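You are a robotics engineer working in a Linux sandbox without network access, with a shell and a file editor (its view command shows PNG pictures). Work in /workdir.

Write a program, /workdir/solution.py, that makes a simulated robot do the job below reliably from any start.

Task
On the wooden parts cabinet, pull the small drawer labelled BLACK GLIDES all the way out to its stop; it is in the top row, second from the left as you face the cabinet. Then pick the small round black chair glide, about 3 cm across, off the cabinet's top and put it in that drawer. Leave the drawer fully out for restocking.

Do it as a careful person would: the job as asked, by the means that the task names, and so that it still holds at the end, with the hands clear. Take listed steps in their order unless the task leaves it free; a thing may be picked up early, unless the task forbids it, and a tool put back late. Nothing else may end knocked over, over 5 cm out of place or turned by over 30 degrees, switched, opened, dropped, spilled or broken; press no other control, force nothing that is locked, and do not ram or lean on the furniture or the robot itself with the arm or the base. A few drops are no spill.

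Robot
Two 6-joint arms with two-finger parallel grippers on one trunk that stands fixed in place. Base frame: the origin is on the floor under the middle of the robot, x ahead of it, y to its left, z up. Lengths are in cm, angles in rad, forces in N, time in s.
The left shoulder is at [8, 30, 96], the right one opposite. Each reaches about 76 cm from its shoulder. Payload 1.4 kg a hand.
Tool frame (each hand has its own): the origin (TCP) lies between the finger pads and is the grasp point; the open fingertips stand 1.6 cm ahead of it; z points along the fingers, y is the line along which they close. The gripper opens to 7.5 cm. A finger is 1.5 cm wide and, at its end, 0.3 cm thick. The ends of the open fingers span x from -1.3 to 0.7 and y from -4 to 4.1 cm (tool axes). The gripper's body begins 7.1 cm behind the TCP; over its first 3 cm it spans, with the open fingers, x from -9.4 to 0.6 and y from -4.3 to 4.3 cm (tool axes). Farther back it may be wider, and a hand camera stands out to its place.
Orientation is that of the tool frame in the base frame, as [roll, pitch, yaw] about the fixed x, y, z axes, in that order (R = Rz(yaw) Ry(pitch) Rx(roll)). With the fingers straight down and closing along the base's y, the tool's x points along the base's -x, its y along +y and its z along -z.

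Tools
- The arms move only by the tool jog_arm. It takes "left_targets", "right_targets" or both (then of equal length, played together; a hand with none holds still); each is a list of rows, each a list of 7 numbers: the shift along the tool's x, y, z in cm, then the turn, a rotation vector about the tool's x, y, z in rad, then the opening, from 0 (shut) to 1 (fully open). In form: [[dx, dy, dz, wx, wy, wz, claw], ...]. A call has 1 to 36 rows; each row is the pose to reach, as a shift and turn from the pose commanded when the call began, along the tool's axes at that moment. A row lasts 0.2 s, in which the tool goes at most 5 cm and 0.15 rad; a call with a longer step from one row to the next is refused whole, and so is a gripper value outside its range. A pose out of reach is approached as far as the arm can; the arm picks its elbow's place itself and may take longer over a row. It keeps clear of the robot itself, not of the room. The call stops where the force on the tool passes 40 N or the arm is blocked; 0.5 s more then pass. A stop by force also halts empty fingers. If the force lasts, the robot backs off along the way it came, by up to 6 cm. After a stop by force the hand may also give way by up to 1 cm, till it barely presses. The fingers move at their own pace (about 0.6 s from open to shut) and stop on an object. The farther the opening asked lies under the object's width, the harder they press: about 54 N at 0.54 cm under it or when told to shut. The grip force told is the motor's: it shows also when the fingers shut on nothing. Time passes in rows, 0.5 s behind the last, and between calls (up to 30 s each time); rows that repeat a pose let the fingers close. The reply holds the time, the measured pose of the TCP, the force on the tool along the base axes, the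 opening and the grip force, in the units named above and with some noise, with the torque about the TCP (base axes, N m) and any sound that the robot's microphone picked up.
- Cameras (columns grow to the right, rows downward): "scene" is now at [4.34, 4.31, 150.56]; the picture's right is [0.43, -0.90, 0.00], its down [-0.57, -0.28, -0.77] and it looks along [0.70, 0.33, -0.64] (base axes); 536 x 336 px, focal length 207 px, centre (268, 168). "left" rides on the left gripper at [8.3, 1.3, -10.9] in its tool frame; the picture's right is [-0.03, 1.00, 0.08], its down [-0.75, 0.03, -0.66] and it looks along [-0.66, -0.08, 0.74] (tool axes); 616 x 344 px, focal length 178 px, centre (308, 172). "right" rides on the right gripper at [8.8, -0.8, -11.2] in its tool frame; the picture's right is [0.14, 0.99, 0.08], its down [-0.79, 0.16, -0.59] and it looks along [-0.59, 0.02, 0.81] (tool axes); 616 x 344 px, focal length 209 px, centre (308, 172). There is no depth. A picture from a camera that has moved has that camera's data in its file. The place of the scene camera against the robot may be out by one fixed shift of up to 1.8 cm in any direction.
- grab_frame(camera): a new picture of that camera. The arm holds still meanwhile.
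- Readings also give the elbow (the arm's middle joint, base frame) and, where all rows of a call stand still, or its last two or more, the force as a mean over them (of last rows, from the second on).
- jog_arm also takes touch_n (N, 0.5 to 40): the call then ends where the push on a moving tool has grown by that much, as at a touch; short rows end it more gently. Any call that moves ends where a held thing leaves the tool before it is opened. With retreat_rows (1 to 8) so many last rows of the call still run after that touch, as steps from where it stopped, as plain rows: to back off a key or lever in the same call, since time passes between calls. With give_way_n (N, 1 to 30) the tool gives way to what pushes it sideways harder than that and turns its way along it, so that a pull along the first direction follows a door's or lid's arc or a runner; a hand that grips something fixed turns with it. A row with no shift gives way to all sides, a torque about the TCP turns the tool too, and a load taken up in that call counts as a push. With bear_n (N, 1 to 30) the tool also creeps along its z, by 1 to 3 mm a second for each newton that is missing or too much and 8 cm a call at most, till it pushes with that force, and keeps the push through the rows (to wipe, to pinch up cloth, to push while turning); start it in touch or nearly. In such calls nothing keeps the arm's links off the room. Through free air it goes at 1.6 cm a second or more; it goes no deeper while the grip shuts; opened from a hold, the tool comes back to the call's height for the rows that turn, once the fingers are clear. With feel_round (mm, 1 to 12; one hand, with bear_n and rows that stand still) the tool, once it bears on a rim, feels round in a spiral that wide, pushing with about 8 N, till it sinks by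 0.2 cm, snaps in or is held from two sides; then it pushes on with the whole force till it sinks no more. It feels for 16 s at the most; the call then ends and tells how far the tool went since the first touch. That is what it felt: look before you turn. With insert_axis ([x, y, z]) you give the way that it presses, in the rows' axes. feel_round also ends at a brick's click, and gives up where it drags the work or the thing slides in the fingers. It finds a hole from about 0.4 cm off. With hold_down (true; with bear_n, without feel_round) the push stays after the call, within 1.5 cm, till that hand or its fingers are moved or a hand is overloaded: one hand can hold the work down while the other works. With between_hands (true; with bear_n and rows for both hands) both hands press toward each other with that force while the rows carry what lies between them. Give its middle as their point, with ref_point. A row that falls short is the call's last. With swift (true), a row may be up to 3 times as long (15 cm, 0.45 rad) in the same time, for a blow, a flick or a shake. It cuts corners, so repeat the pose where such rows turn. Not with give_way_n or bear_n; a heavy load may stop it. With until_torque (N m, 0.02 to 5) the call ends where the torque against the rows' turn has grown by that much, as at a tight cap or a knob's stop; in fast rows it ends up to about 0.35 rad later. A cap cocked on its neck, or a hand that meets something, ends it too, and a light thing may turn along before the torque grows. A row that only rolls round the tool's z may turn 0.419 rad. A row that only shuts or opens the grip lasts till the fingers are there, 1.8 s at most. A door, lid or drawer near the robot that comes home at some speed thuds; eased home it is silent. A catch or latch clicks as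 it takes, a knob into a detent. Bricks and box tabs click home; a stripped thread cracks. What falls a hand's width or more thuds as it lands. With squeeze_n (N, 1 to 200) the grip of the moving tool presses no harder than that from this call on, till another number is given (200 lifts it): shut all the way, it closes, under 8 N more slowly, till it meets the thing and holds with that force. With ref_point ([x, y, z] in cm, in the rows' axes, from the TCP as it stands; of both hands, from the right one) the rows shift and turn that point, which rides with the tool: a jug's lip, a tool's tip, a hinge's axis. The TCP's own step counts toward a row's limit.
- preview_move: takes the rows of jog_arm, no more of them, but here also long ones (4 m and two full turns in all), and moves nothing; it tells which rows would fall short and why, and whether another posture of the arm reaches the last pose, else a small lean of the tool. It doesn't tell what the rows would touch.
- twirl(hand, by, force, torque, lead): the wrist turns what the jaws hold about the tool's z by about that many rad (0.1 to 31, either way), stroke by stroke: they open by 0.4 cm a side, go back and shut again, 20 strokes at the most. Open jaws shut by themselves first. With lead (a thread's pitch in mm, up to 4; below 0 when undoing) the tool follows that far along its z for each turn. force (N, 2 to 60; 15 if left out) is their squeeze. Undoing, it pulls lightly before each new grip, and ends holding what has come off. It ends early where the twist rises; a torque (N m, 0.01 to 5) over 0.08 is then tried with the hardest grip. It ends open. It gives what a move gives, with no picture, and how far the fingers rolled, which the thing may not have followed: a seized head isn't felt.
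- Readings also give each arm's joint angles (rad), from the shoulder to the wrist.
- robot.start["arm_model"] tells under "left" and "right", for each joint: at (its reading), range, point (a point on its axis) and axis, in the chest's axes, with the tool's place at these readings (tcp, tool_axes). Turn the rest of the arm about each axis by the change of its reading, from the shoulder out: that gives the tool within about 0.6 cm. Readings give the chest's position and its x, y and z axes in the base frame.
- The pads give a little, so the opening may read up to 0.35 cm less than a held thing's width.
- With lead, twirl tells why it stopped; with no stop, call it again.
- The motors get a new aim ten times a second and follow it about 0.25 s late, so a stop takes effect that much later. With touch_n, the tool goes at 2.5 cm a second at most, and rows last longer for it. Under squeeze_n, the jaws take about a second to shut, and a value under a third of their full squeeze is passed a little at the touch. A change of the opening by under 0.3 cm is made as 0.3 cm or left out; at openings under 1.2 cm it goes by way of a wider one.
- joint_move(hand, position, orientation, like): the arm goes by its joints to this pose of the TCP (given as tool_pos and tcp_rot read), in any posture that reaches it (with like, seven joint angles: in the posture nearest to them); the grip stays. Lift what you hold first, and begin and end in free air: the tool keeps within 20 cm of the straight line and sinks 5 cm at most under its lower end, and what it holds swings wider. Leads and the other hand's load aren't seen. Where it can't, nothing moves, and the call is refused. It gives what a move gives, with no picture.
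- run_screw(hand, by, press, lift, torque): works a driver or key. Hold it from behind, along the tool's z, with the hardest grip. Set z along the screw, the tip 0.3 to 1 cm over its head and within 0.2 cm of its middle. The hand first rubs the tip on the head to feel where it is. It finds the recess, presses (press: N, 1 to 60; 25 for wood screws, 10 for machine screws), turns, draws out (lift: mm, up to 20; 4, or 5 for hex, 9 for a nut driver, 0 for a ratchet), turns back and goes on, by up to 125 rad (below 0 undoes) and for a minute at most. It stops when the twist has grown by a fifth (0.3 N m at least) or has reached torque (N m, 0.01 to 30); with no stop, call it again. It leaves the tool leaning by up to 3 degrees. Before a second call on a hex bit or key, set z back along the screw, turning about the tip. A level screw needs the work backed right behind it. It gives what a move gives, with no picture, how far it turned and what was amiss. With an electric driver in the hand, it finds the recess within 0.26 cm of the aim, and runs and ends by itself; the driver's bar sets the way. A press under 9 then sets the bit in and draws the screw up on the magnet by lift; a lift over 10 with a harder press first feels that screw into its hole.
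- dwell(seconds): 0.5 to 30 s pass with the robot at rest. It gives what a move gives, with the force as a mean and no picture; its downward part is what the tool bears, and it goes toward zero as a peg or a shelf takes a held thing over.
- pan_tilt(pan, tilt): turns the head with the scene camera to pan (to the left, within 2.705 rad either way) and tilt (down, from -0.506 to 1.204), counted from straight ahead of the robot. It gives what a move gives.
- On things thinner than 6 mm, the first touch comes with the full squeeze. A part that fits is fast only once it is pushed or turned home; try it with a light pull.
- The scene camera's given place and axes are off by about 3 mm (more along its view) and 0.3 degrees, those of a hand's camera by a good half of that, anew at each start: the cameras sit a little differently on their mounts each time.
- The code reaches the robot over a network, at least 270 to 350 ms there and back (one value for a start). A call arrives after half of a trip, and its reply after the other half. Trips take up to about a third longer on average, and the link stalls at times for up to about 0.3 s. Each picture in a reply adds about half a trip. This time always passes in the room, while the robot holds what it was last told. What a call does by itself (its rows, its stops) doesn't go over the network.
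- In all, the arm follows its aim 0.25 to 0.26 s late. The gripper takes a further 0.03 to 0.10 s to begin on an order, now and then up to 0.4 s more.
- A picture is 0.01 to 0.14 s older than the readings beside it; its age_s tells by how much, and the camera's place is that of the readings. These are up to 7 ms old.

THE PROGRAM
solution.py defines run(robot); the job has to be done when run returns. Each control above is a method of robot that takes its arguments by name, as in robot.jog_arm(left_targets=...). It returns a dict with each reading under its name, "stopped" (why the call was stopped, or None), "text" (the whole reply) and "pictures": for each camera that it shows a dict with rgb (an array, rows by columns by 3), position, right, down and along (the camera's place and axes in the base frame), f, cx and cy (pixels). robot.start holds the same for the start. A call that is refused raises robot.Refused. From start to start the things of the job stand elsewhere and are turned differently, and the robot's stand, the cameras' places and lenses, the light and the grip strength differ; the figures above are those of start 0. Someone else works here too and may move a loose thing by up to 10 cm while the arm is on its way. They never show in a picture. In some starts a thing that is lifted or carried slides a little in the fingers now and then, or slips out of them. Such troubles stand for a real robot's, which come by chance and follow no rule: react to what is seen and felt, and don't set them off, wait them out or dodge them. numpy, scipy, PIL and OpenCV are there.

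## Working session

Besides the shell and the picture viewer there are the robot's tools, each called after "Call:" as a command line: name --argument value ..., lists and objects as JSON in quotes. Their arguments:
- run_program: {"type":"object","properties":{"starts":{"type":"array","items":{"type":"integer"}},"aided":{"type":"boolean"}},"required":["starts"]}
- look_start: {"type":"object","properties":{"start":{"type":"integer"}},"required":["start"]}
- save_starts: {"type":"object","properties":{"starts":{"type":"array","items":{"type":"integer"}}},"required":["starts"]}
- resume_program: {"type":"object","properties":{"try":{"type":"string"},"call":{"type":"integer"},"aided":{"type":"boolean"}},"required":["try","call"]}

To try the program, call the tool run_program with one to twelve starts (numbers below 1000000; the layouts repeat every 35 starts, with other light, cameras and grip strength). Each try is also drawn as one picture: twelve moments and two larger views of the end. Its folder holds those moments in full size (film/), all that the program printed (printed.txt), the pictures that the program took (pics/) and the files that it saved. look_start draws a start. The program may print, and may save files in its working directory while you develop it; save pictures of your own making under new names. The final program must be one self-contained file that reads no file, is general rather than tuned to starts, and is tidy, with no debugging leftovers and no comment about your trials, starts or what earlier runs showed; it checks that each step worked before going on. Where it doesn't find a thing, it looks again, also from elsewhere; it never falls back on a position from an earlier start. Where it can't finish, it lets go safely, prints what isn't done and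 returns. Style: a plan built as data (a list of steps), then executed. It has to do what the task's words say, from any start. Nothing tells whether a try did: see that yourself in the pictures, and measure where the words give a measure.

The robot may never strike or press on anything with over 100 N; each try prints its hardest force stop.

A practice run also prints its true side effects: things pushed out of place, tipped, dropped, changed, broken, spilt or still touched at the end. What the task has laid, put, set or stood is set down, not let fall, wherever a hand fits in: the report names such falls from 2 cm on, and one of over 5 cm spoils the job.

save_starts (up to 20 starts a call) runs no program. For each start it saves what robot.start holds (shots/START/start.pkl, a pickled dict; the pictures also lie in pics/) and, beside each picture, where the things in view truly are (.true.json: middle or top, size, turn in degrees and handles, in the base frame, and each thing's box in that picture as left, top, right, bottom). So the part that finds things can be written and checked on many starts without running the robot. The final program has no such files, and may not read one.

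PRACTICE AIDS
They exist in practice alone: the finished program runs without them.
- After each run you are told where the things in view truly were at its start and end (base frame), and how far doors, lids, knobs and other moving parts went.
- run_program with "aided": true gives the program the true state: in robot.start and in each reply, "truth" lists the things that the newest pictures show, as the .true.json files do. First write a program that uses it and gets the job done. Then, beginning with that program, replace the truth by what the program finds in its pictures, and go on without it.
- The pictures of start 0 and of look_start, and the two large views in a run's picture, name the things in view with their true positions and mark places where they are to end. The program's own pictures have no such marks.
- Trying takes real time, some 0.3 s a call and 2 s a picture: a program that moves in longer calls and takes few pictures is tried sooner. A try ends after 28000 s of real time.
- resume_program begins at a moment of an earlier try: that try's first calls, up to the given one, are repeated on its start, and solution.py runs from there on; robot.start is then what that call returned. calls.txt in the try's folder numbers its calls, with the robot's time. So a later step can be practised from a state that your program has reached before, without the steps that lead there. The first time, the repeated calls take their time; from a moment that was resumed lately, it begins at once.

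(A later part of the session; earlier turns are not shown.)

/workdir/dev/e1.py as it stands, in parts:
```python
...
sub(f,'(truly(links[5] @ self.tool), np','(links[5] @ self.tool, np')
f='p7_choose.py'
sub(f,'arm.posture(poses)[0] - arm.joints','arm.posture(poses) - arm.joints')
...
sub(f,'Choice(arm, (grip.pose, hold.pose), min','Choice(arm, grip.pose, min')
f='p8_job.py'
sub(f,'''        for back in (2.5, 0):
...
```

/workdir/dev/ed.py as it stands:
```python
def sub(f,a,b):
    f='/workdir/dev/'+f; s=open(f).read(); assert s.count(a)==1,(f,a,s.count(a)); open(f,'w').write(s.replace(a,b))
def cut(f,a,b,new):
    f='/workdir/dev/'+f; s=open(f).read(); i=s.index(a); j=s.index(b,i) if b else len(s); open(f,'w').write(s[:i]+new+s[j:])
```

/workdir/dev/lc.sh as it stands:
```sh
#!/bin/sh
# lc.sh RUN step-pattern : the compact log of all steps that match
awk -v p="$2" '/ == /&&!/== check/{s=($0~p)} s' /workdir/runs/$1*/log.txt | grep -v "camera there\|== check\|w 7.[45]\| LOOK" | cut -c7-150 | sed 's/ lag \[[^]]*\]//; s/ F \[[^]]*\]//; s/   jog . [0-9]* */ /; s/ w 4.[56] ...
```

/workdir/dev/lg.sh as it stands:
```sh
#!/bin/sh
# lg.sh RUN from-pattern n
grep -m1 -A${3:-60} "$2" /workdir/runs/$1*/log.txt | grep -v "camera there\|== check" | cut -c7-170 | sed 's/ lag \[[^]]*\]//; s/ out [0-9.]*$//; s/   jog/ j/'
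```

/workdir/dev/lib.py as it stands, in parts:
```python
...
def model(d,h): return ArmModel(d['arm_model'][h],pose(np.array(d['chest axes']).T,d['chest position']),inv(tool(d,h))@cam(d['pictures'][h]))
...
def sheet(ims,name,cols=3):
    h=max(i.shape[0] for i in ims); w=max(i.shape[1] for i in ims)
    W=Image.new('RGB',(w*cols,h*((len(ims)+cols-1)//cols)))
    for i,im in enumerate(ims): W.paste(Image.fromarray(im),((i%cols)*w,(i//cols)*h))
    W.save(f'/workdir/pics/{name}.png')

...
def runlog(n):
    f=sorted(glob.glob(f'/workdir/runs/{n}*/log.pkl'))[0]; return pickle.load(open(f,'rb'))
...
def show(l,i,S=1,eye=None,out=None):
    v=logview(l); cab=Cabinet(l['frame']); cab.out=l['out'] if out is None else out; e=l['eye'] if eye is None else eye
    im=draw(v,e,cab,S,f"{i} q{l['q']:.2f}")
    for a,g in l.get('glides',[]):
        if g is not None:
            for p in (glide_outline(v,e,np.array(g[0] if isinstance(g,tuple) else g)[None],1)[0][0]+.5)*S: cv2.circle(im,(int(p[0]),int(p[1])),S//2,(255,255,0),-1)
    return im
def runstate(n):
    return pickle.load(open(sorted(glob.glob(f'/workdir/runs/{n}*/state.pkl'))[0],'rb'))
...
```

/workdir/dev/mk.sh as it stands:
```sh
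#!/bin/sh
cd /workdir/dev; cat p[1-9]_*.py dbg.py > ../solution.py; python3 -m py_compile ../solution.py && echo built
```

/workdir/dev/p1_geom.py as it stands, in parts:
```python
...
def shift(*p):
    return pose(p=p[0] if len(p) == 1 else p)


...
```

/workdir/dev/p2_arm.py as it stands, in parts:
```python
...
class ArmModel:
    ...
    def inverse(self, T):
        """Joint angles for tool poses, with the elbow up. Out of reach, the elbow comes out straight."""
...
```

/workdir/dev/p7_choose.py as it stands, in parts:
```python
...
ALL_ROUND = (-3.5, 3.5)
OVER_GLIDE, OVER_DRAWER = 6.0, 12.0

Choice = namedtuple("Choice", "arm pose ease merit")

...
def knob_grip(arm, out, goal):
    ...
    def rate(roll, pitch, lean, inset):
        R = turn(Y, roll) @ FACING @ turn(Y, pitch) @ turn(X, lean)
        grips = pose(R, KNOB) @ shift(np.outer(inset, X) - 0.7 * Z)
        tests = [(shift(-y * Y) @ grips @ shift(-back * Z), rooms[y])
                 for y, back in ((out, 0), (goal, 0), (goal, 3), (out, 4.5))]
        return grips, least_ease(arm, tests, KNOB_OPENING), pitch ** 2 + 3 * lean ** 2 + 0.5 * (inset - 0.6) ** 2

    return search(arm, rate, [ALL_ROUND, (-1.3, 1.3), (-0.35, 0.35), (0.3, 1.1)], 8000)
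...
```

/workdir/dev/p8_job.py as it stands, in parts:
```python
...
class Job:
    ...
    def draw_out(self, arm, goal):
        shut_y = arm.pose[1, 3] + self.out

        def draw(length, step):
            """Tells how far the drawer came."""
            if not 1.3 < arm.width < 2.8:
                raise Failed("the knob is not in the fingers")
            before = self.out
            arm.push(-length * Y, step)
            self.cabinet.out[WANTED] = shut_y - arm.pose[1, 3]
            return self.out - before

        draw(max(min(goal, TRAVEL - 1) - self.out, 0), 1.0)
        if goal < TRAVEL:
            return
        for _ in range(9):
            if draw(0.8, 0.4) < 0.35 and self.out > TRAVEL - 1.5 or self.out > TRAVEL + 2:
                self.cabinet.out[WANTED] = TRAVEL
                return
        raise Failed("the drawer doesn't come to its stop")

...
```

```bash
cd /workdir/dev; grep -h "out of reach" ../runs/02[0-4]*/log.txt | cut -c7-330 | head; grep -c "out of reach" ../runs/02[0-4]*/log.txt | grep -v ":0"; for r in 021_start31 024_start14 024_start22 021_start19; do ./lc.sh $r "pull the" | cut -c1-1500 | sed 's/.*\(.\{520\}\)$/\1/'; done; python3 - <<'E'
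from lib import *
st,S,M=runstate('024_start23'); m=model(st,'left'); print(m.low.round(2),m.high.round(2))
for x in M:
    if 1.5<x[4]<2.3: print(x[3].round(2), m.inverse(x[1]).round(2))
E
```

```text
   jog r 15 T [53.88,-1.9,7.98] lag [0,-0.1,-7.1] F [-1,-3,-3] w 7.51  right hand out of reach,approached as far as the arm can: row 1 (row 1: joint 4 at its end (1 is at the shoulder); short by 0.3 cm and 0.0 rad)
   jog l 3  [-10.1,7.59,10.24] lag [0.3,-1,-3.2] F [-1,-3,-2] w 4.59  left hand out of reach,approached as far as the arm can: row 1 (row 1: the arm can't take that pose from this posture; short by 0.0 cm and 0.105 rad)
   jog l 13 T [-10.72,6.95,17.57] lag [0.4,1.3,-1.3] F [-1,-3,0] w 4.59  left hand out of reach,approached as far as the arm can: row 9 (row 9: the arm can't take that pose from this posture; short by 0.6 cm and 0.0 rad)
   jog l 3  [-0.77,-16.68,-7.63] lag [-0.3,2.8,0.9] F [-3,3,2] w 2.11  left hand out of reach,approached as far as the arm can: row 1 (row 1: the arm is stretched; short by 0.4 cm and 0.0 rad)
../runs/020_start12/log.txt:1
../runs/023_start50/log.txt:2
../runs/024_start23/log.txt:1
.8] z[0.08,0.99,-0.13] y[-0.84,|[-1.94,-10.7,-4.76] w 4.0 |[-0.34,-8.42,-7.62] w 4.0 |T [0.17,-7.04,-8.24] w 4.0 |[-0.02,-6.03,-8.16] w 4.0 |[-0,-6.06,-8.25] w 4.0 |T [0.08,-5.02,-8.2] w 4.0 |[0.29,-4.04,-8.36] w 4.0 |[0.36,-4.06,-8.74] w 4.0 |[0.28,-4.05,-8.79] w 2.12 |[0.17,-15.52,-8.87] w 2.12 |[0.15,-16.27,-8.85] w 2.12 |[0.16,-17.06,-8.85] w 2.12 |[0.14,-17.56,-8.84] w 2.12 |[0.13,-17.63,-8.79] w 2.12 |[0.17,-17.56,-8.84] w 2.12 |[0.03,-17.85,-9.04] w 4.03 |T [-0.12,-20.6,-9] w 4.03 |[1.97,-19.23,3.83] w 4.03 
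08)] -> r [-0.6,-0.9,-8.1] z[-0.31,0.94,-0.13] y[0|[-5.69,-45.09,3.01] w 4.0 |[2.63,-6.67,-7.19] w 4.0 |[0.93,-5.17,-7.39] w 4.0 |T [0.21,-3.67,-7.43] w 4.0 |[0.09,-3.57,-7.66] w 4.0 |T [-0.34,-2.51,-7.78] w 4.0 |[-0.58,-1.41,-7.89] w 4.0 |[-0.57,-1.32,-7.88] w 2.07 |[-0.38,-15.44,-7.97] w 2.04 |[-0.37,-16.23,-7.98] w 2.04 |[-0.38,-17.06,-8] w 2.04 |[-0.4,-17.87,-7.97] w 2.04 |[-0.34,-18.09,-7.99] w 2.04 |[-0.42,-18.01,-8] w 2.04 |[-0.38,-18.21,-8.02] w 4.03 |T [0.51,-20.8,-8.12] w 4.03 |[0.53,-28.27,-1.17] w 4.03 
 l [-0.4,-0.7,-8.7] z[0.05,0.99,-0.13] y[-0.77|[-0.33,-11.77,-5.95] w 4.0 |[-0.83,-8.36,-8.02] w 4.0 |T [-0.54,-6.97,-7.96] w 4.0 |[-0.58,-6.16,-8.17] w 4.0 |T [-0.36,-5.1,-8.3] w 4.0 |[-0.55,-3.96,-8.36] w 4.0 |[-0.54,-4,-8.61] w 4.0 |[-0.49,-3.98,-8.62] w 2.12 |[-0.27,-14.95,-8.65] w 2.12 |[-0.25,-15.7,-8.67] w 2.12 |[-0.24,-16.56,-8.65] w 2.12 |[-0.25,-17.41,-8.65] w 2.12 |[-0.17,-17.54,-8.65] w 2.12 |[-0.29,-17.46,-8.65] w 2.12 |[-0.04,-17.76,-8.64] w 4.01 |T [-0.22,-20.34,-8.74] w 4.01 |[0.66,-19,3.31] w 4.01 
 w 3.99 |[-2.26,-4.46,-7.37] w 3.99 |[-2.19,-4.45,-7.44] w 3.99 |[-2.19,-4.43,-7.5] w 3.99 |T [-1.27,-3.56,-7.19] w 3.99 |[-0.87,-3.01,-7.81] w 3.99 |[-0.73,-2.92,-8.08] w 3.99 |[-0.73,-2.91,-8.12] w 2.11 |[-0.72,-12.98,-8.02] w 2.11 |[-0.7,-13.76,-8.01] w 2.11 |[-0.7,-14.52,-7.99] w 2.11 |[-0.68,-15.33,-7.97] w 2.11 |[-0.66,-16.25,-7.97] w 2.11 |[-0.51,-16.93,-7.89] w 2.11 |[-0,-16.94,-7.78] w 2.11 |[-0.13,-16.78,-7.84] w 2.11 |[-0.37,-17.82,-7.42] w 3.99 |T [-2.58,-19.56,-8.22] w 3.99 |[-7.89,-20.66,-0.4] w 3.99 Traceback (most recent call last):
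  File "<stdin>", line 2, in <module>
  File "/workdir/dev/lib.py", line 72, in runstate
    return pickle.load(open(sorted(glob.glob(f'/workdir/runs/{n}*/state.pkl'))[0],'rb'))
                            ~~~~~~~~~~~~~~~~~~~~~~~~~~~~~~~~~~~~~~~~~~~~~~~~~~^^^
IndexError: list index out of range
```

```bash
cd /workdir/dev; python3 - <<'E'
from ed import *
sub('p7_choose.py','''                 for y, back in ((out, 0), (goal, 0), (goal, 3), (out, 4.5))]
''','''                 for y, back in ((out, 0), (goal, 0), (goal, 3), (out, 4.5))]
        tests.append((shift(-(goal + PULL_LEAD) * Y) @ grips, rooms[goal]))
''')
sub('p7_choose.py','''OVER_GLIDE, OVER_DRAWER = 6.0, 12.0
''','''OVER_GLIDE, OVER_DRAWER = 6.0, 12.0
PULL_LEAD = 4.0  # how far the soft arm's aim runs ahead of a drawer that it pulls
''')
sub('p8_job.py',"draw(0.8, 0.4) < 0.35","draw(0.8, 0.4) < 0.25")
E
./mk.sh
```

```text
built
```

Call:
run_program --starts '[26,27,28,29,30,32,33,34,58]'

```text
start 26: the program ran to its end; ended at 247 s after 86 calls; force stops 0; side effects: none; picture: runs/025_start26/film.png
truly, at the start (base frame, cm): black glides drawer middle [63.1, -17.4, 87.6], slid to 2.78 (shut 0.0, open 16.4); felt glide middle [68.3, 4.8, 96.5], turned 127.0 degrees; battery charger middle [33.0, -54.9, 98.7], turned -132.0 degrees; battery charger power switch middle [29.0, -59.4, 100.7], turned to 0.0 degrees (shut 0.0, open 90.0); beech plugs eight drawer middle [25.9, -59.3, 87.6], slid to 2.77 (shut 0.0, open 16.4); beige glides drawer middle [37.3, -50.7, 87.6], slid to 0.0 (shut 0.0, open 16.4); battery charger lead middle [41.9, -65.4, 100.8]; grey glides drawer middle [46.6, -40.2, 87.6], slid to 0.0 (shut 0.0, open 16.4); beech keys forty drawer middle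 [37.3, -50.7, 79.1], slid to 0.0 (shut 0.0, open 16.4); beech keys fifty drawer middle [28.0, -61.1, 79.1], slid to 0.0 (shut 0.0, open 16.4); speaker battery middle [50.6, -30.4, 100.7], turned -132.0 degrees; size sixteen beech plug middle [40.2, -37.9, 78.0], turned -137.0 degrees; beech plugs sixteen drawer middle [44.2, -38.0, 79.1], slid to 3.22 (shut 0.0, open 16.4); size sixteen beech plug middle [46.3, -43.3, 78.0], turned -126.0 degrees; size sixteen beech plug middle [43.7, -34.3, 78.0], turned -134.0 degrees; beech knobs thirty drawer middle [37.3, -50.7, 70.6], slid to 0.0 (shut 0.0, open 16.4)
truly, at the end (base frame, cm): black glides drawer middle [52.9, -8.3, 87.6], slid to 16.4 (shut 0.0, open 16.4); felt glide middle [50.3, -5.2, 86.4], turned 176.0 degrees; cab a top [53.6, -9.0, 85.6], turned -132.0 degrees; battery charger middle [33.0, -54.9, 98.7], turned -132.0 degrees; beige glides drawer middle [37.3, -50.7, 87.6], slid to 0.0 (shut 0.0, open 16.4); battery charger power switch middle [29.0, -59.4, 100.7], turned to 0.0 degrees (shut 0.0, open 90.0); size sixteen beech plug middle [40.2, -37.9, 78.0], turned -137.0 degrees; beech plugs eight drawer middle [25.9, -59.3, 87.6], slid to 2.77 (shut 0.0, open 16.4); grey glides drawer middle [46.6, -40.2, 87.6], slid to 0.0 (shut 0.0, open 16.4); speaker battery middle [50.6, -30.4, 100.7], turned -132.0 degrees; size sixteen beech plug middle [43.7, -34.3, 78.0], turned -134.0 degrees; beech plugs sixteen drawer middle [44.2, -38.0, 79.1], slid to 3.22 (shut 0.0, open 16.4); beech keys forty drawer middle [37.3, -50.7, 79.1], slid to 0.0 (shut 0.0, open 16.4); beech keys fifty drawer middle [28.0, -61.1, 79.1], slid to 0.0 (shut 0.0, open 16.4); brown glides drawer middle [53.9, -28.0, 87.6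], slid to 2.57 (shut 0.0, open 16.4); beech knobs thirty drawer middle [37.3, -50.7, 70.6], slid to 0.0 (shut 0.0, open 16.4)
truly, parts that move: black glides drawer slides from 0 (shut) to 164 (open) mm: 27.8 at the start, 27.8 to 164 on the way, 164 at the end; battery charger power switch turns from 0 (shut) to 90 (open) degrees: 0 at the start, 0 to 0 on the way, 0 at the end; beech plugs eight drawer slides from 0 (shut) to 164 (open) mm: 27.7 at the start, 27.7 to 27.7 on the way, 27.7 at the end; beige glides drawer slides from 0 (shut) to 164 (open) mm: 0 at the start, 0 to 0 on the way, 0 at the end; grey glides drawer slides from 0 (shut) to 164 (open) mm: 0 at the start, 0 to 0 on the way, 0 at the end; beech keys forty drawer slides from 0 (shut) to 164 (open) mm: 0 at the start, 0 to 0 on the way, 0 at the end; beech keys fifty drawer slides from 0 (shut) to 164 (open) mm: 0 at the start, 0 to 0 on the way, 0 at the end; beech plugs sixteen drawer slides from 0 (shut) to 164 (open) mm: 32.2 at the start, 32.2 to 32.2 on the way, 32.2 at the end
pick the glide up: the glide no longer lies where it was seen
Done: the glide lies in the drawer, and the drawer is fully out.

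start 27: the program ran to its end; ended at 228 s after 84 calls; force stops 0; side effects: none; picture: runs/025_start27/film.png
truly, at the start (base frame, cm): black glides drawer middle [65.7, 3.5, 88.3], slid to 0.0 (shut 0.0, open 16.4); felt glide middle [63.9, 18.6, 97.2], turned 57.0 degrees; speaker battery middle [55.4, -23.7, 101.5], turned -89.0 degrees; white glides drawer middle [65.4, 17.5, 88.3], slid to 0.0 (shut 0.0, open 16.4); beech plugs ten drawer middle [65.4, 17.5, 79.8], slid to 0.0 (shut 0.0, open 16.4); grey glides drawer middle [62.9, -24.6, 88.3], slid to 3.18 (shut 0.0, open 16.4); beech keys sixty drawer middle [65.4, 17.5, 71.3], slid to 0.0 (shut 0.0, open 16.4); speaker battery middle [55.2, -10.7, 101.5], turned -86.0 degrees; speaker battery middle [55.0, 2.3, 101.5], turned -83.0 degrees; seventy millimetre beech tenon key middle [58.7, 5.9, 69.8], turned -2.0 degrees; beige glides drawer middle [66.3, -38.5, 88.3], slid to 0.0 (shut 0.0, open 16.4); beech plugs sixteen drawer middle [66.1, -24.5, 79.8], slid to 0.0 (shut 0.0, open 16.4); beech keys forty drawer middle [66.3, -38.5, 79.8], slid to 0.0 (shut 0.0, open 16.4); beech plugs twelve drawer middle [65.7, 3.5, 79.8], slid to 0.0 (shut 0.0, open 16.4); beech shims six drawer middle [65.4, 17.5, 62.8], slid to 0.0 (shut 0.0, open 16.4); battery charger middle [65.3, -44.0, 99.7], turned -89.0 degrees
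truly, at the end (base frame, cm): black glides drawer middle [49.3, 3.2, 88.3], slid to 16.4 (shut 0.0, open 16.4); felt glide middle [47.0, 0.4, 87.1], turned 1.0 degrees; cab a top [50.3, 3.2, 86.3], turned -89.0 degrees; speaker battery middle [55.4, -23.7, 101.5], turned -89.0 degrees; speaker battery middle [55.2, -10.7, 101.5], turned -86.0 degrees
truly, parts that move: black glides drawer slides from 0 (shut) to 164 (open) mm: 0 at the start, 0 to 164 on the way, 164 at the end; white glides drawer slides from 0 (shut) to 164 (open) mm: 0 at the start, 0 to 0 on the way, 0 at the end; beech plugs ten drawer slides from 0 (shut) to 164 (open) mm: 0 at the start, 0 to 0 on the way, 0 at the end; grey glides drawer slides from 0 (shut) to 164 (open) mm: 31.8 at the start, 31.8 to 31.8 on the way, 31.8 at the end; beech keys sixty drawer slides from 0 (shut) to 164 (open) mm: 0 at the start, 0 to 0 on the way, 0 at the end; beige glides drawer slides from 0 (shut) to 164 (open) mm: 0 at the start, 0 to 0 on the way, 0 at the end; beech plugs sixteen drawer slides from 0 (shut) to 164 (open) mm: 0 at the start, 0 to 0 on the way, 0 at the end; beech keys forty drawer slides from 0 (shut) to 164 (open) mm: 0 at the start, 0 to 0 on the way, 0 at the end
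set the glide down in it: the left camera doesn't show the cabinet where it should be
set the glide down in it: the left camera doesn't show the cabinet where it should be
Done: the glide lies in the drawer, and the drawer is fully out.

start 28: the program ran to its end; ended at 189 s after 83 calls; force stops 0; side effects: none; picture: runs/025_start28/film.png
truly, at the start (base frame, cm): black glides drawer middle [74.2, 34.2, 86.9], slid to 0.0 (shut 0.0, open 16.4); felt glide middle [65.6, 47.9, 95.8], turned -91.0 degrees; white glides drawer middle [61.5, 40.9, 86.9], slid to 2.97 (shut 0.0, open 16.4); speaker battery middle [62.0, 36.1, 100.0], turned -48.0 degrees; beech plugs ten drawer middle [63.4, 43.2, 78.4], slid to 0.0 (shut 0.0, open 16.4); beech keys sixty drawer middle [63.4, 43.2, 69.9], slid to 0.0 (shut 0.0, open 16.4); beech plugs twelve drawer middle [72.4, 32.1, 78.4], slid to 2.71 (shut 0.0, open 16.4)
truly, at the end (base frame, cm): black glides drawer middle [63.6, 21.6, 86.9], slid to 16.4 (shut 0.0, open 16.4); felt glide middle [62.7, 17.1, 85.7], turned -144.0 degrees; cab a top [64.3, 22.4, 84.9], turned -40.0 degrees
truly, parts that move: black glides drawer slides from 0 (shut) to 164 (open) mm: 0 at the start, 0 to 164 on the way, 164 at the end; white glides drawer slides from 0 (shut) to 164 (open) mm: 29.7 at the start, 29.7 to 29.7 on the way, 29.7 at the end; beech plugs ten drawer slides from 0 (shut) to 164 (open) mm: 0 at the start, 0 to 0 on the way, 0 at the end; beech keys sixty drawer slides from 0 (shut) to 164 (open) mm: 0 at the start, 0 to 0 on the way, 0 at the end; beech plugs twelve drawer slides from 0 (shut) to 164 (open) mm: 27.1 at the start, 27.1 to 27.1 on the way, 27.1 at the end;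 brown glides drawer slides from 0 (shut) to 164 (open) mm: 0 at the start, 0 to 0 on the way, 0 at the end; beech keys seventy drawer slides from 0 (shut) to 164 (open) mm: 30.4 at the start, 30.4 to 30.4 on the way, 30.4 at the end; beech plugs fourteen drawer slides from 0 (shut) to 164 (open) mm: 0 at the start, 0 to 0 on the way, 0 at the end
Done: the glide lies in the drawer, and the drawer is fully out.

start 29: the program ran to its end; ended at 193 s after 71 calls; force stops 0; side effects: none; picture: runs/025_start29/film.png
truly, at the start (base frame, cm): black glides drawer middle [61.7, -5.1, 87.8], slid to 2.93 (shut 0.0, open 16.4); felt glide middle [56.6, 11.2, 96.8], turned -58.0 degrees; white glides drawer middle [52.8, 5.7, 87.8], slid to 2.99 (shut 0.0, open 16.4); beech plugs ten drawer middle [55.1, 7.6, 79.3], slid to 0.0 (shut 0.0, open 16.4); seventy millimetre beech tenon key middle [60.6, -9.1, 69.3], turned 36.0 degrees; sixty millimetre beech tenon key middle [48.6, 5.5, 69.3], turned 37.0 degrees; seventy millimetre beech tenon key middle [57.6, -5.2, 69.3], turned 37.0 degrees; brown glides drawer middle [72.9, -14.0, 87.8], slid to 0.0 (shut 0.0, open 16.4); beech keys sixty drawer middle [53.0, 5.9, 70.8], slid to 2.74 (shut 0.0, open 16.4); beech plugs twelve drawer middle [64.0, -3.2, 79.3], slid to 0.0 (shut 0.0, open 16.4); beech plugs fourteen drawer middle [72.9, -14.0, 79.3], slid to 0.0 (shut 0.0, open 16.4); beech keys seventy drawer middle [62.1, -4.8, 70.8], slid to 2.52 (shut 0.0, open 16.4); beech knobs twenty drawer middle [72.9, -14.0, 70.8], slid to 0.0 (shut 0.0, open 16.4); beech shims six drawer middle [55.1, 7.6, 62.3], slid to 0.0 (shut 0.0, open 16.4); oak plugs eight drawer middle [70.9, -15.7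, 62.3], slid to 2.57 (shut 0.0, open 16.4); beech plugs sixteen drawer middle [81.7, -24.9, 79.3], slid to 0.0 (shut 0.0, open 16.4)
truly, at the end (base frame, cm): black glides drawer middle [51.3, -13.6, 87.8], slid to 16.4 (shut 0.0, open 16.4); felt glide middle [49.9, -17.7, 86.7], turned -92.0 degrees; cab a top [52.1, -12.9, 85.9], turned -51.0 degrees; white glides drawer middle [52.8, 5.7, 87.8], slid to 2.99 (shut 0.0, open 16.4)
truly, parts that move: black glides drawer slides from 0 (shut) to 164 (open) mm: 29.3 at the start, 29.3 to 164 on the way, 164 at the end; white glides drawer slides from 0 (shut) to 164 (open) mm: 29.9 at the start, 29.9 to 29.9 on the way, 29.9 at the end; beech plugs ten drawer slides from 0 (shut) to 164 (open) mm: 0 at the start, 0 to 0 on the way, 0 at the end; brown glides drawer slides from 0 (shut) to 164 (open) mm: 0 at the start, 0 to 0 on the way, 0 at the end; beech keys sixty drawer slides from 0 (shut) to 164 (open) mm: 27.4 at the start, 27.4 to 27.4 on the way, 27.4 at the end; beech plugs twelve drawer slides from 0 (shut) to 164 (open) mm: 0 at the start, 0 to 0 on the way, 0 at the end; beech plugs fourteen drawer slides from 0 (shut) to 164 (open) mm: 0 at the start, 0 to 0 on the way, 0 at the end; beech keys seventy drawer slides from 0 (shut) to 164 (open) mm: 25.2 at the start, 25.2 to 25.2 on the way, 25.2 at the end
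Done: the glide lies in the drawer, and the drawer is fully out.

start 30: the program ran to its end; ended at 231 s after 85 calls; force stops 0; side effects: none; picture: runs/025_start30/film.png
truly, at the start (base frame, cm): black glides drawer middle [67.0, 30.9, 86.4], slid to 0.0 (shut 0.0, open 16.4); felt glide middle [53.0, 42.3, 95.4], turned -174.0 degrees; white glides drawer middle [53.1, 32.3, 86.4], slid to 0.0 (shut 0.0, open 16.4); beech plugs ten drawer middle [52.8, 29.5, 77.9], slid to 2.79 (shut 0.0, open 16.4); beech keys sixty drawer middle [53.1, 32.3, 69.4], slid to 0.0 (shut 0.0, open 16.4); beech shims six drawer middle [52.8, 29.1, 60.9], slid to 3.21 (shut 0.0, open 16.4); six millimetre beech shim middle [52.8, 30.0, 59.2], turned -9.0 degrees; six millimetre beech shim middle [52.2, 24.2, 59.2], turned -9.0 degrees; speaker battery middle [66.4, 26.4, 99.6], turned -34.0 degrees; six millimetre beech shim middle [53.4, 36.1, 59.2], turned -7.0 degrees; beech plugs twelve drawer middle [67.0, 30.9, 77.9], slid to 0.0 (shut 0.0, open 16.4); beech keys seventy drawer middle [66.7, 28.1, 69.4], slid to 2.76 (shut 0.0, open 16.4); oak plugs sixteen drawer middle [53.1, 32.3, 52.4], slid to 0.0 (shut 0.0, open 16.4); seventy millimetre beech tenon key middle [69.8, 33.6, 67.9], turned 80.0 degrees
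truly, at the end (base frame, cm): black glides drawer middle [65.3, 14.5, 86.4], slid to 16.4 (shut 0.0, open 16.4); felt glide middle [67.3, 8.5, 85.3], turned 104.0 degrees; cab a top [65.5, 15.6, 84.4], turned -6.0 degrees; white glides drawer middle [53.1, 32.3, 86.4], slid to 0.0 (shut 0.0, open 16.4); beech plugs ten drawer middle [52.8, 29.5, 77.9], slid to 2.79 (shut 0.0, open 16.4)
truly, parts that move: black glides drawer slides from 0 (shut) to 164 (open) mm: 0 at the start, 0 to 164 on the way, 164 at the end; white glides drawer slides from 0 (shut) to 164 (open) mm: 0 at the start, 0 to 0 on the way, 0 at the end; beech plugs ten drawer slides from 0 (shut) to 164 (open) mm: 27.9 at the start, 27.9 to 27.9 on the way, 27.9 at the end; beech keys sixty drawer slides from 0 (shut) to 164 (open) mm: 0 at the start, 0 to 0 on the way, 0 at the end; beech shims six drawer slides from 0 (shut) to 164 (open) mm: 32.1 at the start, 32.1 to 32.1 on the way, 32.1 at the end; beech plugs twelve drawer slides from 0 (shut) to 164 (open) mm: 0 at the start, 0 to 0 on the way, 0 at the end; beech keys seventy drawer slides from 0 (shut) to 164 (open) mm: 27.6 at the start, 27.6 to 27.6 on the way, 27.6 at the end; oak plugs sixteen drawer slides from 0 (shut) to 164 (open) mm: 0 at the start, 0 to 0 on the way, 0 at the end
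Done: the glide lies in the drawer, and the drawer is fully out.

start 32: the program ran to its end; ended at 238 s after 87 calls; force stops 0; side effects: none; picture: runs/025_start32/film.png
truly, at the start (base frame, cm): black glides drawer middle [65.9, -6.0, 86.7], slid to 0.0 (shut 0.0, open 16.4); felt glide middle [55.1, 9.9, 95.6], turned -78.0 degrees; speaker battery middle [56.7, -32.9, 99.8], turned -91.0 degrees; speaker battery middle [56.9, -19.9, 99.8], turned -88.0 degrees; white glides drawer middle [63.6, 8.0, 86.7], slid to 2.55 (shut 0.0, open 16.4); brown glides drawer middle [63.1, -20.0, 86.7], slid to 2.59 (shut 0.0, open 16.4); grey glides drawer middle [65.5, -34.0, 86.7], slid to 0.0 (shut 0.0, open 16.4); beech plugs ten drawer middle [66.1, 8.0, 78.2], slid to 0.0 (shut 0.0, open 16.4); beech plugs sixteen drawer middle [65.5, -34.0, 78.2], slid to 0.0 (shut 0.0, open 16.4); beech plugs fourteen drawer middle [65.7, -20.0, 78.2], slid to 0.0 (shut 0.0, open 16.4); beech keys sixty drawer middle [66.1, 8.0, 69.7], slid to 0.0 (shut 0.0, open 16.4); beige glides drawer middle [65.3, -48.0, 86.7], slid to 0.0 (shut 0.0, open 16.4); speaker battery middle [61.0, -6.9, 99.8], turned -128.0 degrees; beech knobs twenty-five drawer middle [65.5, -34.0, 69.7], slid to 0.0 (shut 0.0, open 16.4); beech keys forty drawer middle [65.3, -48.0, 78.2], slid to 0.0 (shut 0.0, open 16.4); size ten oak plug middle [59.9, -31.5, 60.1], turned -90.0 degrees
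truly, at the end (base frame, cm): black glides drawer middle [49.6, -5.7, 86.7], slid to 16.39 (shut 0.0, open 16.4); felt glide middle [45.7, -3.6, 85.5], turned -31.0 degrees; cab a top [50.6, -5.8, 84.7], turned -91.0 degrees; speaker battery middle [56.7, -32.9, 99.8], turned -91.0 degrees; speaker battery middle [56.9, -19.9, 99.8], turned -88.0 degrees
truly, parts that move: black glides drawer slides from 0 (shut) to 164 (open) mm: 0 at the start, 0 to 164 on the way, 163.9 at the end; white glides drawer slides from 0 (shut) to 164 (open) mm: 25.5 at the start, 25.5 to 25.5 on the way, 25.5 at the end; brown glides drawer slides from 0 (shut) to 164 (open) mm: 25.9 at the start, 25.9 to 25.9 on the way, 25.9 at the end; grey glides drawer slides from 0 (shut) to 164 (open) mm: 0 at the start, 0 to 0 on the way, 0 at the end; beech plugs ten drawer slides from 0 (shut) to 164 (open) mm: 0 at the start, 0 to 0 on the way, 0 at the end; beech plugs sixteen drawer slides from 0 (shut) to 164 (open) mm: 0 at the start, 0 to 0 on the way, 0 at the end; beech plugs fourteen drawer slides from 0 (shut) to 164 (open) mm: 0 at the start, 0 to 0 on the way, 0 at the end; beech keys sixty drawer slides from 0 (shut) to 164 (open) mm: 0 at the start, 0 to 0 on the way, 0 at the end
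Done: the glide lies in the drawer, and the drawer is fully out.

start 33: the program ran to its end; ended at 276 s after 94 calls; force stops 0; side effects: none; picture: runs/025_start33/film.png
truly, at the start (base frame, cm): black glides drawer middle [56.6, 8.9, 86.7], slid to 0.0 (shut 0.0, open 16.4); felt glide middle [45.1, 24.8, 95.6], turned -99.0 degrees; white glides drawer middle [44.8, 17.2, 86.7], slid to 3.19 (shut 0.0, open 16.4); beech plugs ten drawer middle [47.2, 19.3, 78.2], slid to 0.0 (shut 0.0, open 16.4); beech keys sixty drawer middle [47.2, 19.3, 69.7], slid to 0.0 (shut 0.0, open 16.4); speaker battery middle [49.2, 15.0, 99.9], turned -3.0 degrees; speaker battery middle [66.1, -7.0, 99.9], turned -48.0 degrees; beech plugs fourteen drawer middle [63.6, -3.6, 78.2], slid to 3.06 (shut 0.0, open 16.4); beech shims six drawer middle [47.2, 19.3, 61.2], slid to 0.0 (shut 0.0, open 16.4); speaker battery middle [57.4, 2.7, 99.9], turned -45.0 degrees; size twelve beech plug middle [56.5, 12.2, 77.1], turned -43.0 degrees; brown glides drawer middle [65.9, -1.5, 86.7], slid to 0.0 (shut 0.0, open 16.4); grey glides drawer middle [75.3, -12.0, 86.7], slid to 0.0 (shut 0.0, open 16.4); beech plugs twelve drawer middle [54.4, 6.9, 78.2], slid to 2.89 (shut 0.0, open 16.4); beech plugs sixteen drawer middle [75.3, -12.0, 78.2], slid to 0.0 (shut 0.0, open 16.4); size fourteen beech plug middle [65.7, 1.6, 77.1], turned -43.0 degrees
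truly, at the end (base frame, cm): black glides drawer middle [44.4, -2.1, 86.7], slid to 16.4 (shut 0.0, open 16.4); felt glide middle [41.3, -4.3, 85.5], turned 175.0 degrees; cab a top [45.1, -1.4, 84.8], turned -48.0 degrees; white glides drawer middle [44.8, 17.2, 86.7], slid to 3.19 (shut 0.0, open 16.4); speaker battery middle [49.7, 14.9, 99.9], turned -6.0 degrees; beech plugs ten drawer middle [47.2, 19.3, 78.2], slid to 0.0 (shut 0.0, open 16.4); beech keys sixty drawer middle [47.2, 19.3, 69.7], slid to 0.0 (shut 0.0, open 16.4)
truly, parts that move: black glides drawer slides from 0 (shut) to 164 (open) mm: 0 at the start, 0 to 164 on the way, 164 at the end; white glides drawer slides from 0 (shut) to 164 (open) mm: 31.9 at the start, 31.9 to 31.9 on the way, 31.9 at the end; beech plugs ten drawer slides from 0 (shut) to 164 (open) mm: 0 at the start, 0 to 0 on the way, 0 at the end; beech keys sixty drawer slides from 0 (shut) to 164 (open) mm: 0 at the start, 0 to 0 on the way, 0 at the end; beech plugs fourteen drawer slides from 0 (shut) to 164 (open) mm: 30.6 at the start, 30.6 to 30.6 on the way, 30.6 at the end; beech shims six drawer slides from 0 (shut) to 164 (open) mm: 0 at the start, 0 to 0 on the way, 0 at the end; brown glides drawer slides from 0 (shut) to 164 (open) mm: 0 at the start, 0 to 0 on the way, 0 at the end; grey glides drawer slides from 0 (shut) to 164 (open) mm: 0 at the start, 0 to 0 on the way, 0 at the end
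pick the glide up: the glide no longer lies where it was seen
Done: the glide lies in the drawer, and the drawer is fully out.

start 34: the program ran to its end; ended at 270 s after 106 calls; force stops 0; side effects: none; picture: runs/025_start34/film.png
truly, at the start (base frame, cm): black glides drawer middle [60.4, -7.9, 87.1], slid to 2.8 (shut 0.0, open 16.4); felt glide middle [55.6, 6.1, 96.1], turned 163.0 degrees; grey glides drawer middle [59.5, -35.9, 87.1], slid to 3.1 (shut 0.0, open 16.4); speaker battery middle [59.3, -25.9, 100.3], turned -88.0 degrees; white glides drawer middle [60.4, 6.1, 87.1], slid to 3.11 (shut 0.0, open 16.4); speaker battery middle [59.0, -38.9, 100.3], turned -91.0 degrees; beech plugs ten drawer middle [60.6, 6.1, 78.6], slid to 2.95 (shut 0.0, open 16.4); brown glides drawer middle [62.9, -21.9, 87.1], slid to 0.0 (shut 0.0, open 16.4); beech plugs sixteen drawer middle [62.6, -35.9, 78.6], slid to 0.0 (shut 0.0, open 16.4); beech plugs fourteen drawer middle [62.9, -21.9, 78.6], slid to 0.0 (shut 0.0, open 16.4); beige glides drawer middle [59.5, -49.9, 87.1], slid to 2.76 (shut 0.0, open 16.4); beech keys sixty drawer middle [60.4, 6.1, 70.1], slid to 3.09 (shut 0.0, open 16.4); speaker battery middle [58.3, -7.6, 100.3], turned -123.0 degrees; beech knobs twenty-five drawer middle [62.6, -35.9, 70.1], slid to 0.0 (shut 0.0, open 16.4); beech knobs twenty drawer middle [62.9, -21.9, 70.1], slid to 0.0 (shut 0.0, open 16.4); size ten oak plug middle [56.5, -33.4, 60.6], turned -91.0 degrees
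truly, at the end (base frame, cm): black glides drawer middle [46.8, -7.6, 87.1], slid to 16.4 (shut 0.0, open 16.4); felt glide middle [43.2, -9.3, 86.0], turned 101.0 degrees; cab a top [47.8, -7.6, 85.2], turned -91.0 degrees; speaker battery middle [59.3, -25.9, 100.3], turned -88.0 degrees; speaker battery middle [59.0, -38.9, 100.3], turned -91.0 degrees; grey glides drawer middle [59.5, -35.9, 87.1], slid to 3.1 (shut 0.0, open 16.4)
truly, parts that move: black glides drawer slides from 0 (shut) to 164 (open) mm: 28 at the start, 27.9 to 164 on the way, 164 at the end; grey glides drawer slides from 0 (shut) to 164 (open) mm: 31 at the start, 31 to 31 on the way, 31 at the end; white glides drawer slides from 0 (shut) to 164 (open) mm: 31.1 at the start, 31.1 to 31.1 on the way, 31.1 at the end; beech plugs ten drawer slides from 0 (shut) to 164 (open) mm: 29.5 at the start, 29.5 to 29.5 on the way, 29.5 at the end; brown glides drawer slides from 0 (shut) to 164 (open) mm: 0 at the start, 0 to 0 on the way, 0 at the end; beech plugs sixteen drawer slides from 0 (shut) to 164 (open) mm: 0 at the start, 0 to 0 on the way, 0 at the end; beech plugs fourteen drawer slides from 0 (shut) to 164 (open) mm: 0 at the start, 0 to 0 on the way, 0 at the end; beige glides drawer slides from 0 (shut) to 164 (open) mm: 27.6 at the start, 27.6 to 27.6 on the way, 27.6 at the end
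pick the glide up: the glide no longer lies where it was seen
Done: the glide lies in the drawer, and the drawer is fully out.

start 58: the program ran to its end; ended at 173 s after 71 calls; force stops 0; side effects: none; picture: runs/025_start58/film.png
truly, at the start (base frame, cm): black glides drawer middle [62.1, 56.1, 88.1], slid to 2.78 (shut 0.0, open 16.4); felt glide middle [42.8, 57.2, 97.1], turned 155.0 degrees; white glides drawer middle [48.2, 54.6, 88.1], slid to 3.27 (shut 0.0, open 16.4); beech plugs ten drawer middle [48.0, 57.9, 79.6], slid to 0.0 (shut 0.0, open 16.4); beech keys sixty drawer middle [48.0, 57.9, 71.1], slid to 0.0 (shut 0.0, open 16.4); speaker battery middle [51.1, 55.9, 101.3], turned -1.0 degrees; beech shims six drawer middle [48.0, 57.9, 62.6], slid to 0.0 (shut 0.0, open 16.4)
truly, at the end (base frame, cm): black glides drawer middle [63.0, 42.5, 88.1], slid to 16.4 (shut 0.0, open 16.4); felt glide middle [65.3, 38.1, 87.0], turned 165.0 degrees; cab a top [63.0, 43.5, 86.1], turned 4.0 degrees; white glides drawer middle [48.2, 54.6, 88.1], slid to 3.27 (shut 0.0, open 16.4); speaker battery middle [51.1, 55.9, 101.3], turned -1.0 degrees
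truly, parts that move: black glides drawer slides from 0 (shut) to 164 (open) mm: 27.8 at the start, 27.8 to 164 on the way, 164 at the end; white glides drawer slides from 0 (shut) to 164 (open) mm: 32.7 at the start, 32.7 to 32.7 on the way, 32.7 at the end; beech plugs ten drawer slides from 0 (shut) to 164 (open) mm: 0 at the start, 0 to 0 on the way, 0 at the end; beech keys sixty drawer slides from 0 (shut) to 164 (open) mm: 0 at the start, 0 to 0 on the way, 0 at the end; beech shims six drawer slides from 0 (shut) to 164 (open) mm: 0 at the start, 0 to 0 on the way, 0 at the end; beech plugs twelve drawer slides from 0 (shut) to 164 (open) mm: 26.8 at the start, 26.8 to 26.8 on the way, 26.8 at the end; beech keys seventy drawer slides from 0 (shut) to 164 (open) mm: 29.1 at the start, 29.1 to 29.1 on the way, 29.1 at the end; beech plugs fourteen drawer slides from 0 (shut) to 164 (open) mm: 0 at the start, 0 to 0 on the way, 0 at the end
Done: the glide lies in the drawer, and the drawer is fully out.
```

```bash
cd /workdir/dev; ./lg.sh 025_start27 "== carry" 26; ./lc.sh 025_start34 "make room|pick" | cut -c1-1200; for r in ../runs/02[45]*; do echo $r $(grep LOOK $r/log.txt | sed 's/.* q \([-0-9. ]*\) d.*/\1/' | awk '{m=$1; for(i=2;i<=NF;i++) if($i>m) m=$i; if(m<0.75) printf "%s ", m}'); done | cut -c9-
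```

```text
 == carry the glide to the drawer carry_glide
 CHOOSE 't get into the drawer [('l',1.11,0.01)] -> l [1.7,-6.9,-8] z[0.75,0.18,-0.64] y[-0.03,0.97,0.24]
 j l 22  [1.28,-8.77,4.85] F [-1,-6,-0] w 2.48 
 LOOK 10 l q 0.69 0.71 0.6 d [0.25,-0.14,0.18] [-0.1,-0.3,-0.2] dq [1.5,1.2,-3.6]
 j l 2  [1.59,-8.3,4.88] F [1,-2,0] w 2.48 
 == set the glide down in it set_glide_down
 LOOK 11 l q 0.81 0.76 d [0.02,-0.01,0.01] [-0,0.1,0] dq [1.5,1.3,-3.6]
 j l 5 T [1.6,-7.93,3.24] F [1,-0,2] w 2.48 
 LOOK 12 l q 0.39 0.36 0.35 d [0,0,0] [-0,-0,0] dq [1.5,1.3,-3.6]
 LOOK 13 l q 0.39 0.26 0.14 d [0,0,0] [-0,-0,0] dq [1.5,1.3,-3.6]
 FAILED 0 the left camera doesn't show the cabinet where it should be
 == carry the glide to the drawer carry_glide
 CHOOSE 't get into the drawer [('l',1.07,-0.0)] -> l [1.7,-7.2,-8.1] z[0.77,0.15,-0.63] y[-0.04,0.98,0.18]
 j l 2  [1.46,-8.37,4.46] F [-2,-6,-2] w 2.48 
 == set the glide down in it set_glide_down
 LOOK 14 l q 0.56 0.44 0.34 d [0.02,0,0] [-0.1,0,0] dq [1.6,1.3,-3.6]
 j l 5 T [1.67,-8.21,2.7] F [-3,-6,-2] w 2.48 
 LOOK 15 l q 0.45 0.35 0.25 d [0,0,0] [-0,0,-0] dq [1.6,1.3,-3.6]
 LOOK 16 l q 0.44 0.36 0.25 d [0,0,0] [-0,0,-0] dq [1.6,1.3,-3.6]
 FAILED 1 the left camera doesn't show the cabinet where it should be
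 == carry the glide to the drawer carry_glide
 CHOOSE 't get into the drawer [('l',1.08,-0.02)] -> l [2,-6.6,-8] z[0.77,0.21,-0.61] y[-0.09,0.97,0.23]
 j l 3  [1.74,-7.66,3.56] F [1,6,1] w 2.48 
 == set the glide down in it set_glide_down
 == pick the glide up pick_glide|CHOOSE he glide to the drawer [('l',1.22,0.4),('r',1.23,0.29)] -> l [-14,3.8,2] z[0.18,0.54,-0.83] y[-0.95,0.31,-0]|[-0.88,-14.4,17.25]|[-14.46,1.85,8.1]|GLIDE 11 [-13.77,4.48,0.1] 0.79|T [-14.3,2.74,6.11]|GLIDE 12 None 0.0|T [-14.52,2.18,7.78]|FAILED 0 the glide no longer lies where it was seen
== pick the glide up pick_glide|CHOOSE he glide to the drawer [('l',1.22,0.41),('r',1.22,0.4)] -> l [-9.3,0.8,2] z[0.31,0.47,-0.82] y[-0.83,0.55,-0]|[-25.94,-0.06,19.34]|[-10.37,-0.86,8.53]|GLIDE 15 [-8.94,1.47,0.06] 0.78|T [-10.03,-0.02,6.04]|GLIDE 16 [-9.02,1.48,0.01] 0.71|T [-9.59,0.72,3.64]|[-9.43,0.87,2.68]|[-9.29,0.99,2.31]|[-9.37,0.91,1.74]|GLIDE 17 [-8.96,1.46,0.06] 0.63|[-9.41,0.87,1.68] w 2.68 |[-9.96,-0.03,4.65] w 2.68 
024_start11 0.68 0.71
024_start13 0.7
024_start14 0.69 0.71
024_start16 0.72 0.74
024_start21 0.73
024_start22
024_start23
024_start25 0.62
025_start26 0.71 0.68 0.69
025_start27 0.71 0.39 0.39 0.56 0.45 0.44 0.53 0.58
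025_start28
025_start29 0.49 0.52 0.54
025_start30 0.69
025_start32 0.73
025_start33 0.64 0.74 0.61 0.58 0.52 0.62
025_start34 0.73 0.62
025_start58 0.62
```

```bash
cd /workdir/dev; grep "LOOK" ../runs/025_start29/log.txt | cut -c7-60 | awk '$5<0.7'; grep "LOOK" ../runs/025_start33/log.txt | cut -c7-60 | awk '$5<0.63'; python3 - <<'E'
from lib import *
ims=[]
for r,idx in (('025_start27',[11,12]),('025_start29',None),('025_start33',None)):
    st,L=runlog(r)
    idx=idx or [i for i,l in enumerate(L) if 0<l['q']<.6][:2]
    ims+=[show(L[i],i) for i in idx]
sheet(ims,'a',2)
E
```

```text
 LOOK 10 l q 0.42 0.49 0.49 d [0,0,0] [0,-0,-0] dq [2.
 LOOK 11 l q 0.4 0.52 0.5 d [-0.23,0.58,-0.63] [0.3,1.
 LOOK 12 l q 0.5 0.54 0.54 d [0.48,0.62,-0.17] [-0.3,0
 LOOK 12 l q 0.61 0.22 0.24 d [-0.14,-0.07,0.05] [0.1,
 LOOK 13 l q 0.58 0.45 0.14 d [-0.02,-0.02,0.03] [0,0,
 LOOK 16 l q 0.52 0.44 0.44 d [0.04,0.13,0.19] [-0.1,-
 LOOK 17 l q 0.62 0.57 0.58 d [-0.03,0.04,0.05] [-0.1,
```

View /workdir/pics/a.png

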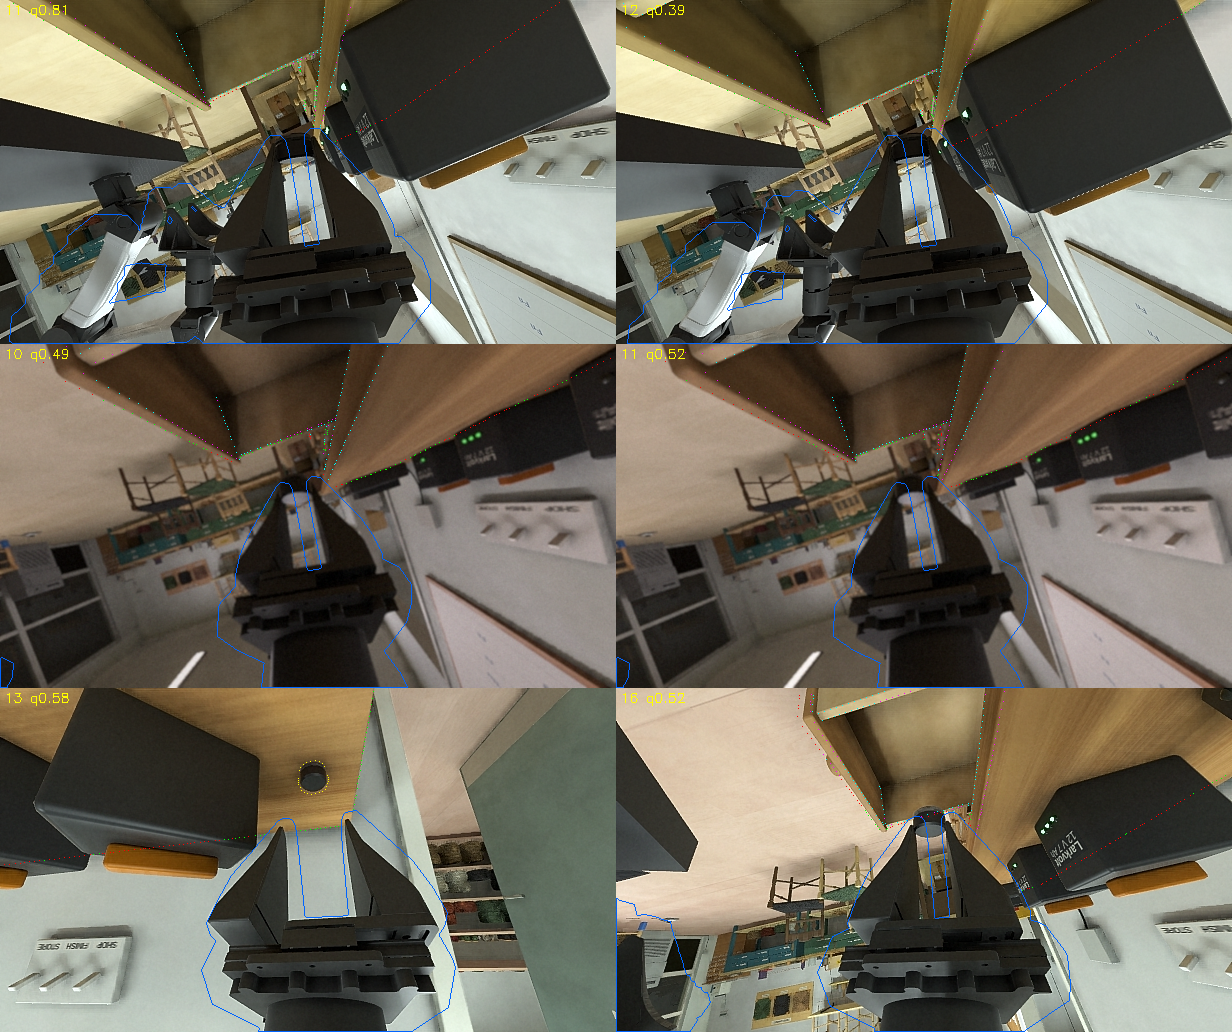

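```bash
cd /workdir/dev; for r in ../runs/02[45]*; do echo $r $(grep "into the drawer" $r/log.txt | tail -1 | sed 's/.*-> . \[[^]]*\]//; s/ y.*//') $(awk '/== set the/{s=1} s' $r/log.txt | grep -m1 "w 3\.[2-9]" | sed 's/.*jog . [0-9]* *//; s/ lag.*//') $(grep GLIDE $r/log.txt | tail -1 | cut -d' ' -f5-) $(awk '/== carry/{s=1} /glide_is_in/{s=0} s' $r/log.txt | grep LOOK | sed 's/.* q \([-0-9. ]*\) d \(\[[^]]*\]\).*/\1\2/' | tail -n 2); done | cut -c13-
```

```text
start11 z[0.56,0.23,-0.8] [0.9,-7.04,-7.75] [1.54,-6.9,-10.07] 0.84 0.67 0.68 0.6[0.11,0.36,0.18] 0.71 0.61 0.53[-0.19,0.03,-0.09]
start13 z[0.68,0.11,-0.73] [1.34,-7.97,-8.02] [2.07,-8.09,-10.07] 0.76 0.88[-0.07,-0.18,-0.1] 0.7 0.49 0.55[0.02,-0.08,-0.02]
start14 z[0.53,0.12,-0.84] [-0.38,-8.17,-7.73] [-0.41,-8.06,-10.07] 0.77 0.69 0.56 0.51[-0.01,0.06,-0.01] 0.62 0.71 0.63[-0.09,-0.09,-0.03]
start16 z[0.45,0.16,-0.88] [0.52,-7.29,-7.84] [0.74,-7.42,-10.07] 0.82 0.72 0.71 0.55[-0.05,0.24,0.05] 0.74 0.64 0.52[-0.02,0.03,0.02]
start21 z[0.44,0.15,-0.88] [0.75,-7.61,-7.58] [1.09,-7.47,-10.07] 0.83 0.73 0.63 0.46[0,0.11,0.06] 0.77 0.59 0.52[0.01,-0.03,-0.02]
start22 z[0.49,0.12,-0.86] [1.62,-7.37,-7.81] [1.51,-7.74,-10.07] 0.84 0.74 0.82[0.16,0.04,0.07] 0.9[0,-0.03,0.01]
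start23 z[0.7,-0.11,-0.7] [2.48,-9.59,-7.78] [3.01,-9.89,-10.07] 0.71 0.72 0.79[0.17,0.06,0.22] 0.86 0.56[0.06,-0.04,-0.15]
start25 z[0.51,0.13,-0.85] [-0.72,-7.82,-7.44] [0.54,-7.41,-10.07] 0.7 0.81 0.79[0.23,-1.72,0.48] 0.82 0.72[0.02,0.06,-0.03]
start26 z[-0.6,0.05,-0.8] [-1.31,-8.09,-8.27] [-0.68,-8.16,-10.07] 0.76 0.55 0.31 0.68[-1.35,0.25,0.2] 0.56 0.69 0.59[0.28,-0.01,-0.09]
start27 z[0.77,0.21,-0.61] [2.36,-6.06,-8.02] [2.91,-6.43,-10.07] 0.87 0.53 0.44 0.37[0.01,0.05,-0.03] 0.58 0.43 0.31[-0.03,0.04,-0.01]
start28 z[0.63,0.09,-0.77] [1.2,-7.98,-8.3] [2.26,-8.23,-10.07] 0.77 0.78 0.64[0.04,-0.02,0.04] 0.84 0.67[0.03,-0.03,-0.01]
start29 z[0.78,0.1,-0.61] [2.18,-7.99,-7.87] [2.34,-7.73,-10.07] 0.75 0.4 0.52 0.5[-0.23,0.58,-0.63] 0.5 0.54 0.54[0.48,0.62,-0.17]
start30 z[0.78,-0.12,-0.62] [1.93,-9.66,-7.89] [2.79,-10.04,-10.07] 0.8 0.77 0.73 0.63[-0.01,-0.06,-0.09] 0.69 0.61 0.51[-0.02,-0.06,-0.06]
start32 z[-0.55,0.09,-0.83] [-1.95,-7.91,-8.16] [-2.18,-7.93,-10.07] 0.81 0.86 0.76[-0.04,0.14,0.1] 0.76 0.62 0.47[0.02,0.01,-0.03]
start33 z[0.46,0.14,-0.88] [-0.88,-7.99,-7.51] [-0.23,-7.78,-10.07] 0.69 0.52 0.44 0.44[0.04,0.13,0.19] 0.62 0.57 0.58[-0.03,0.04,0.05]
start34 z[0.49,0.12,-0.86] [1.31,-7.6,-8.07] [1.84,-7.67,-10.07] 0.81 0.73 0.65 0.63[0,0.01,0.04] 0.62 0.54 0.56[0.01,-0.03,-0.06]
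start58 z[0.68,0.04,-0.74] [1.19,-8.51,-7.93] [2.01,-8.77,-10.07] 0.68 0.85 0.76[0.02,0.15,0.11] 0.62 0.59 0.42[0.02,-0.01,-0.03]
```

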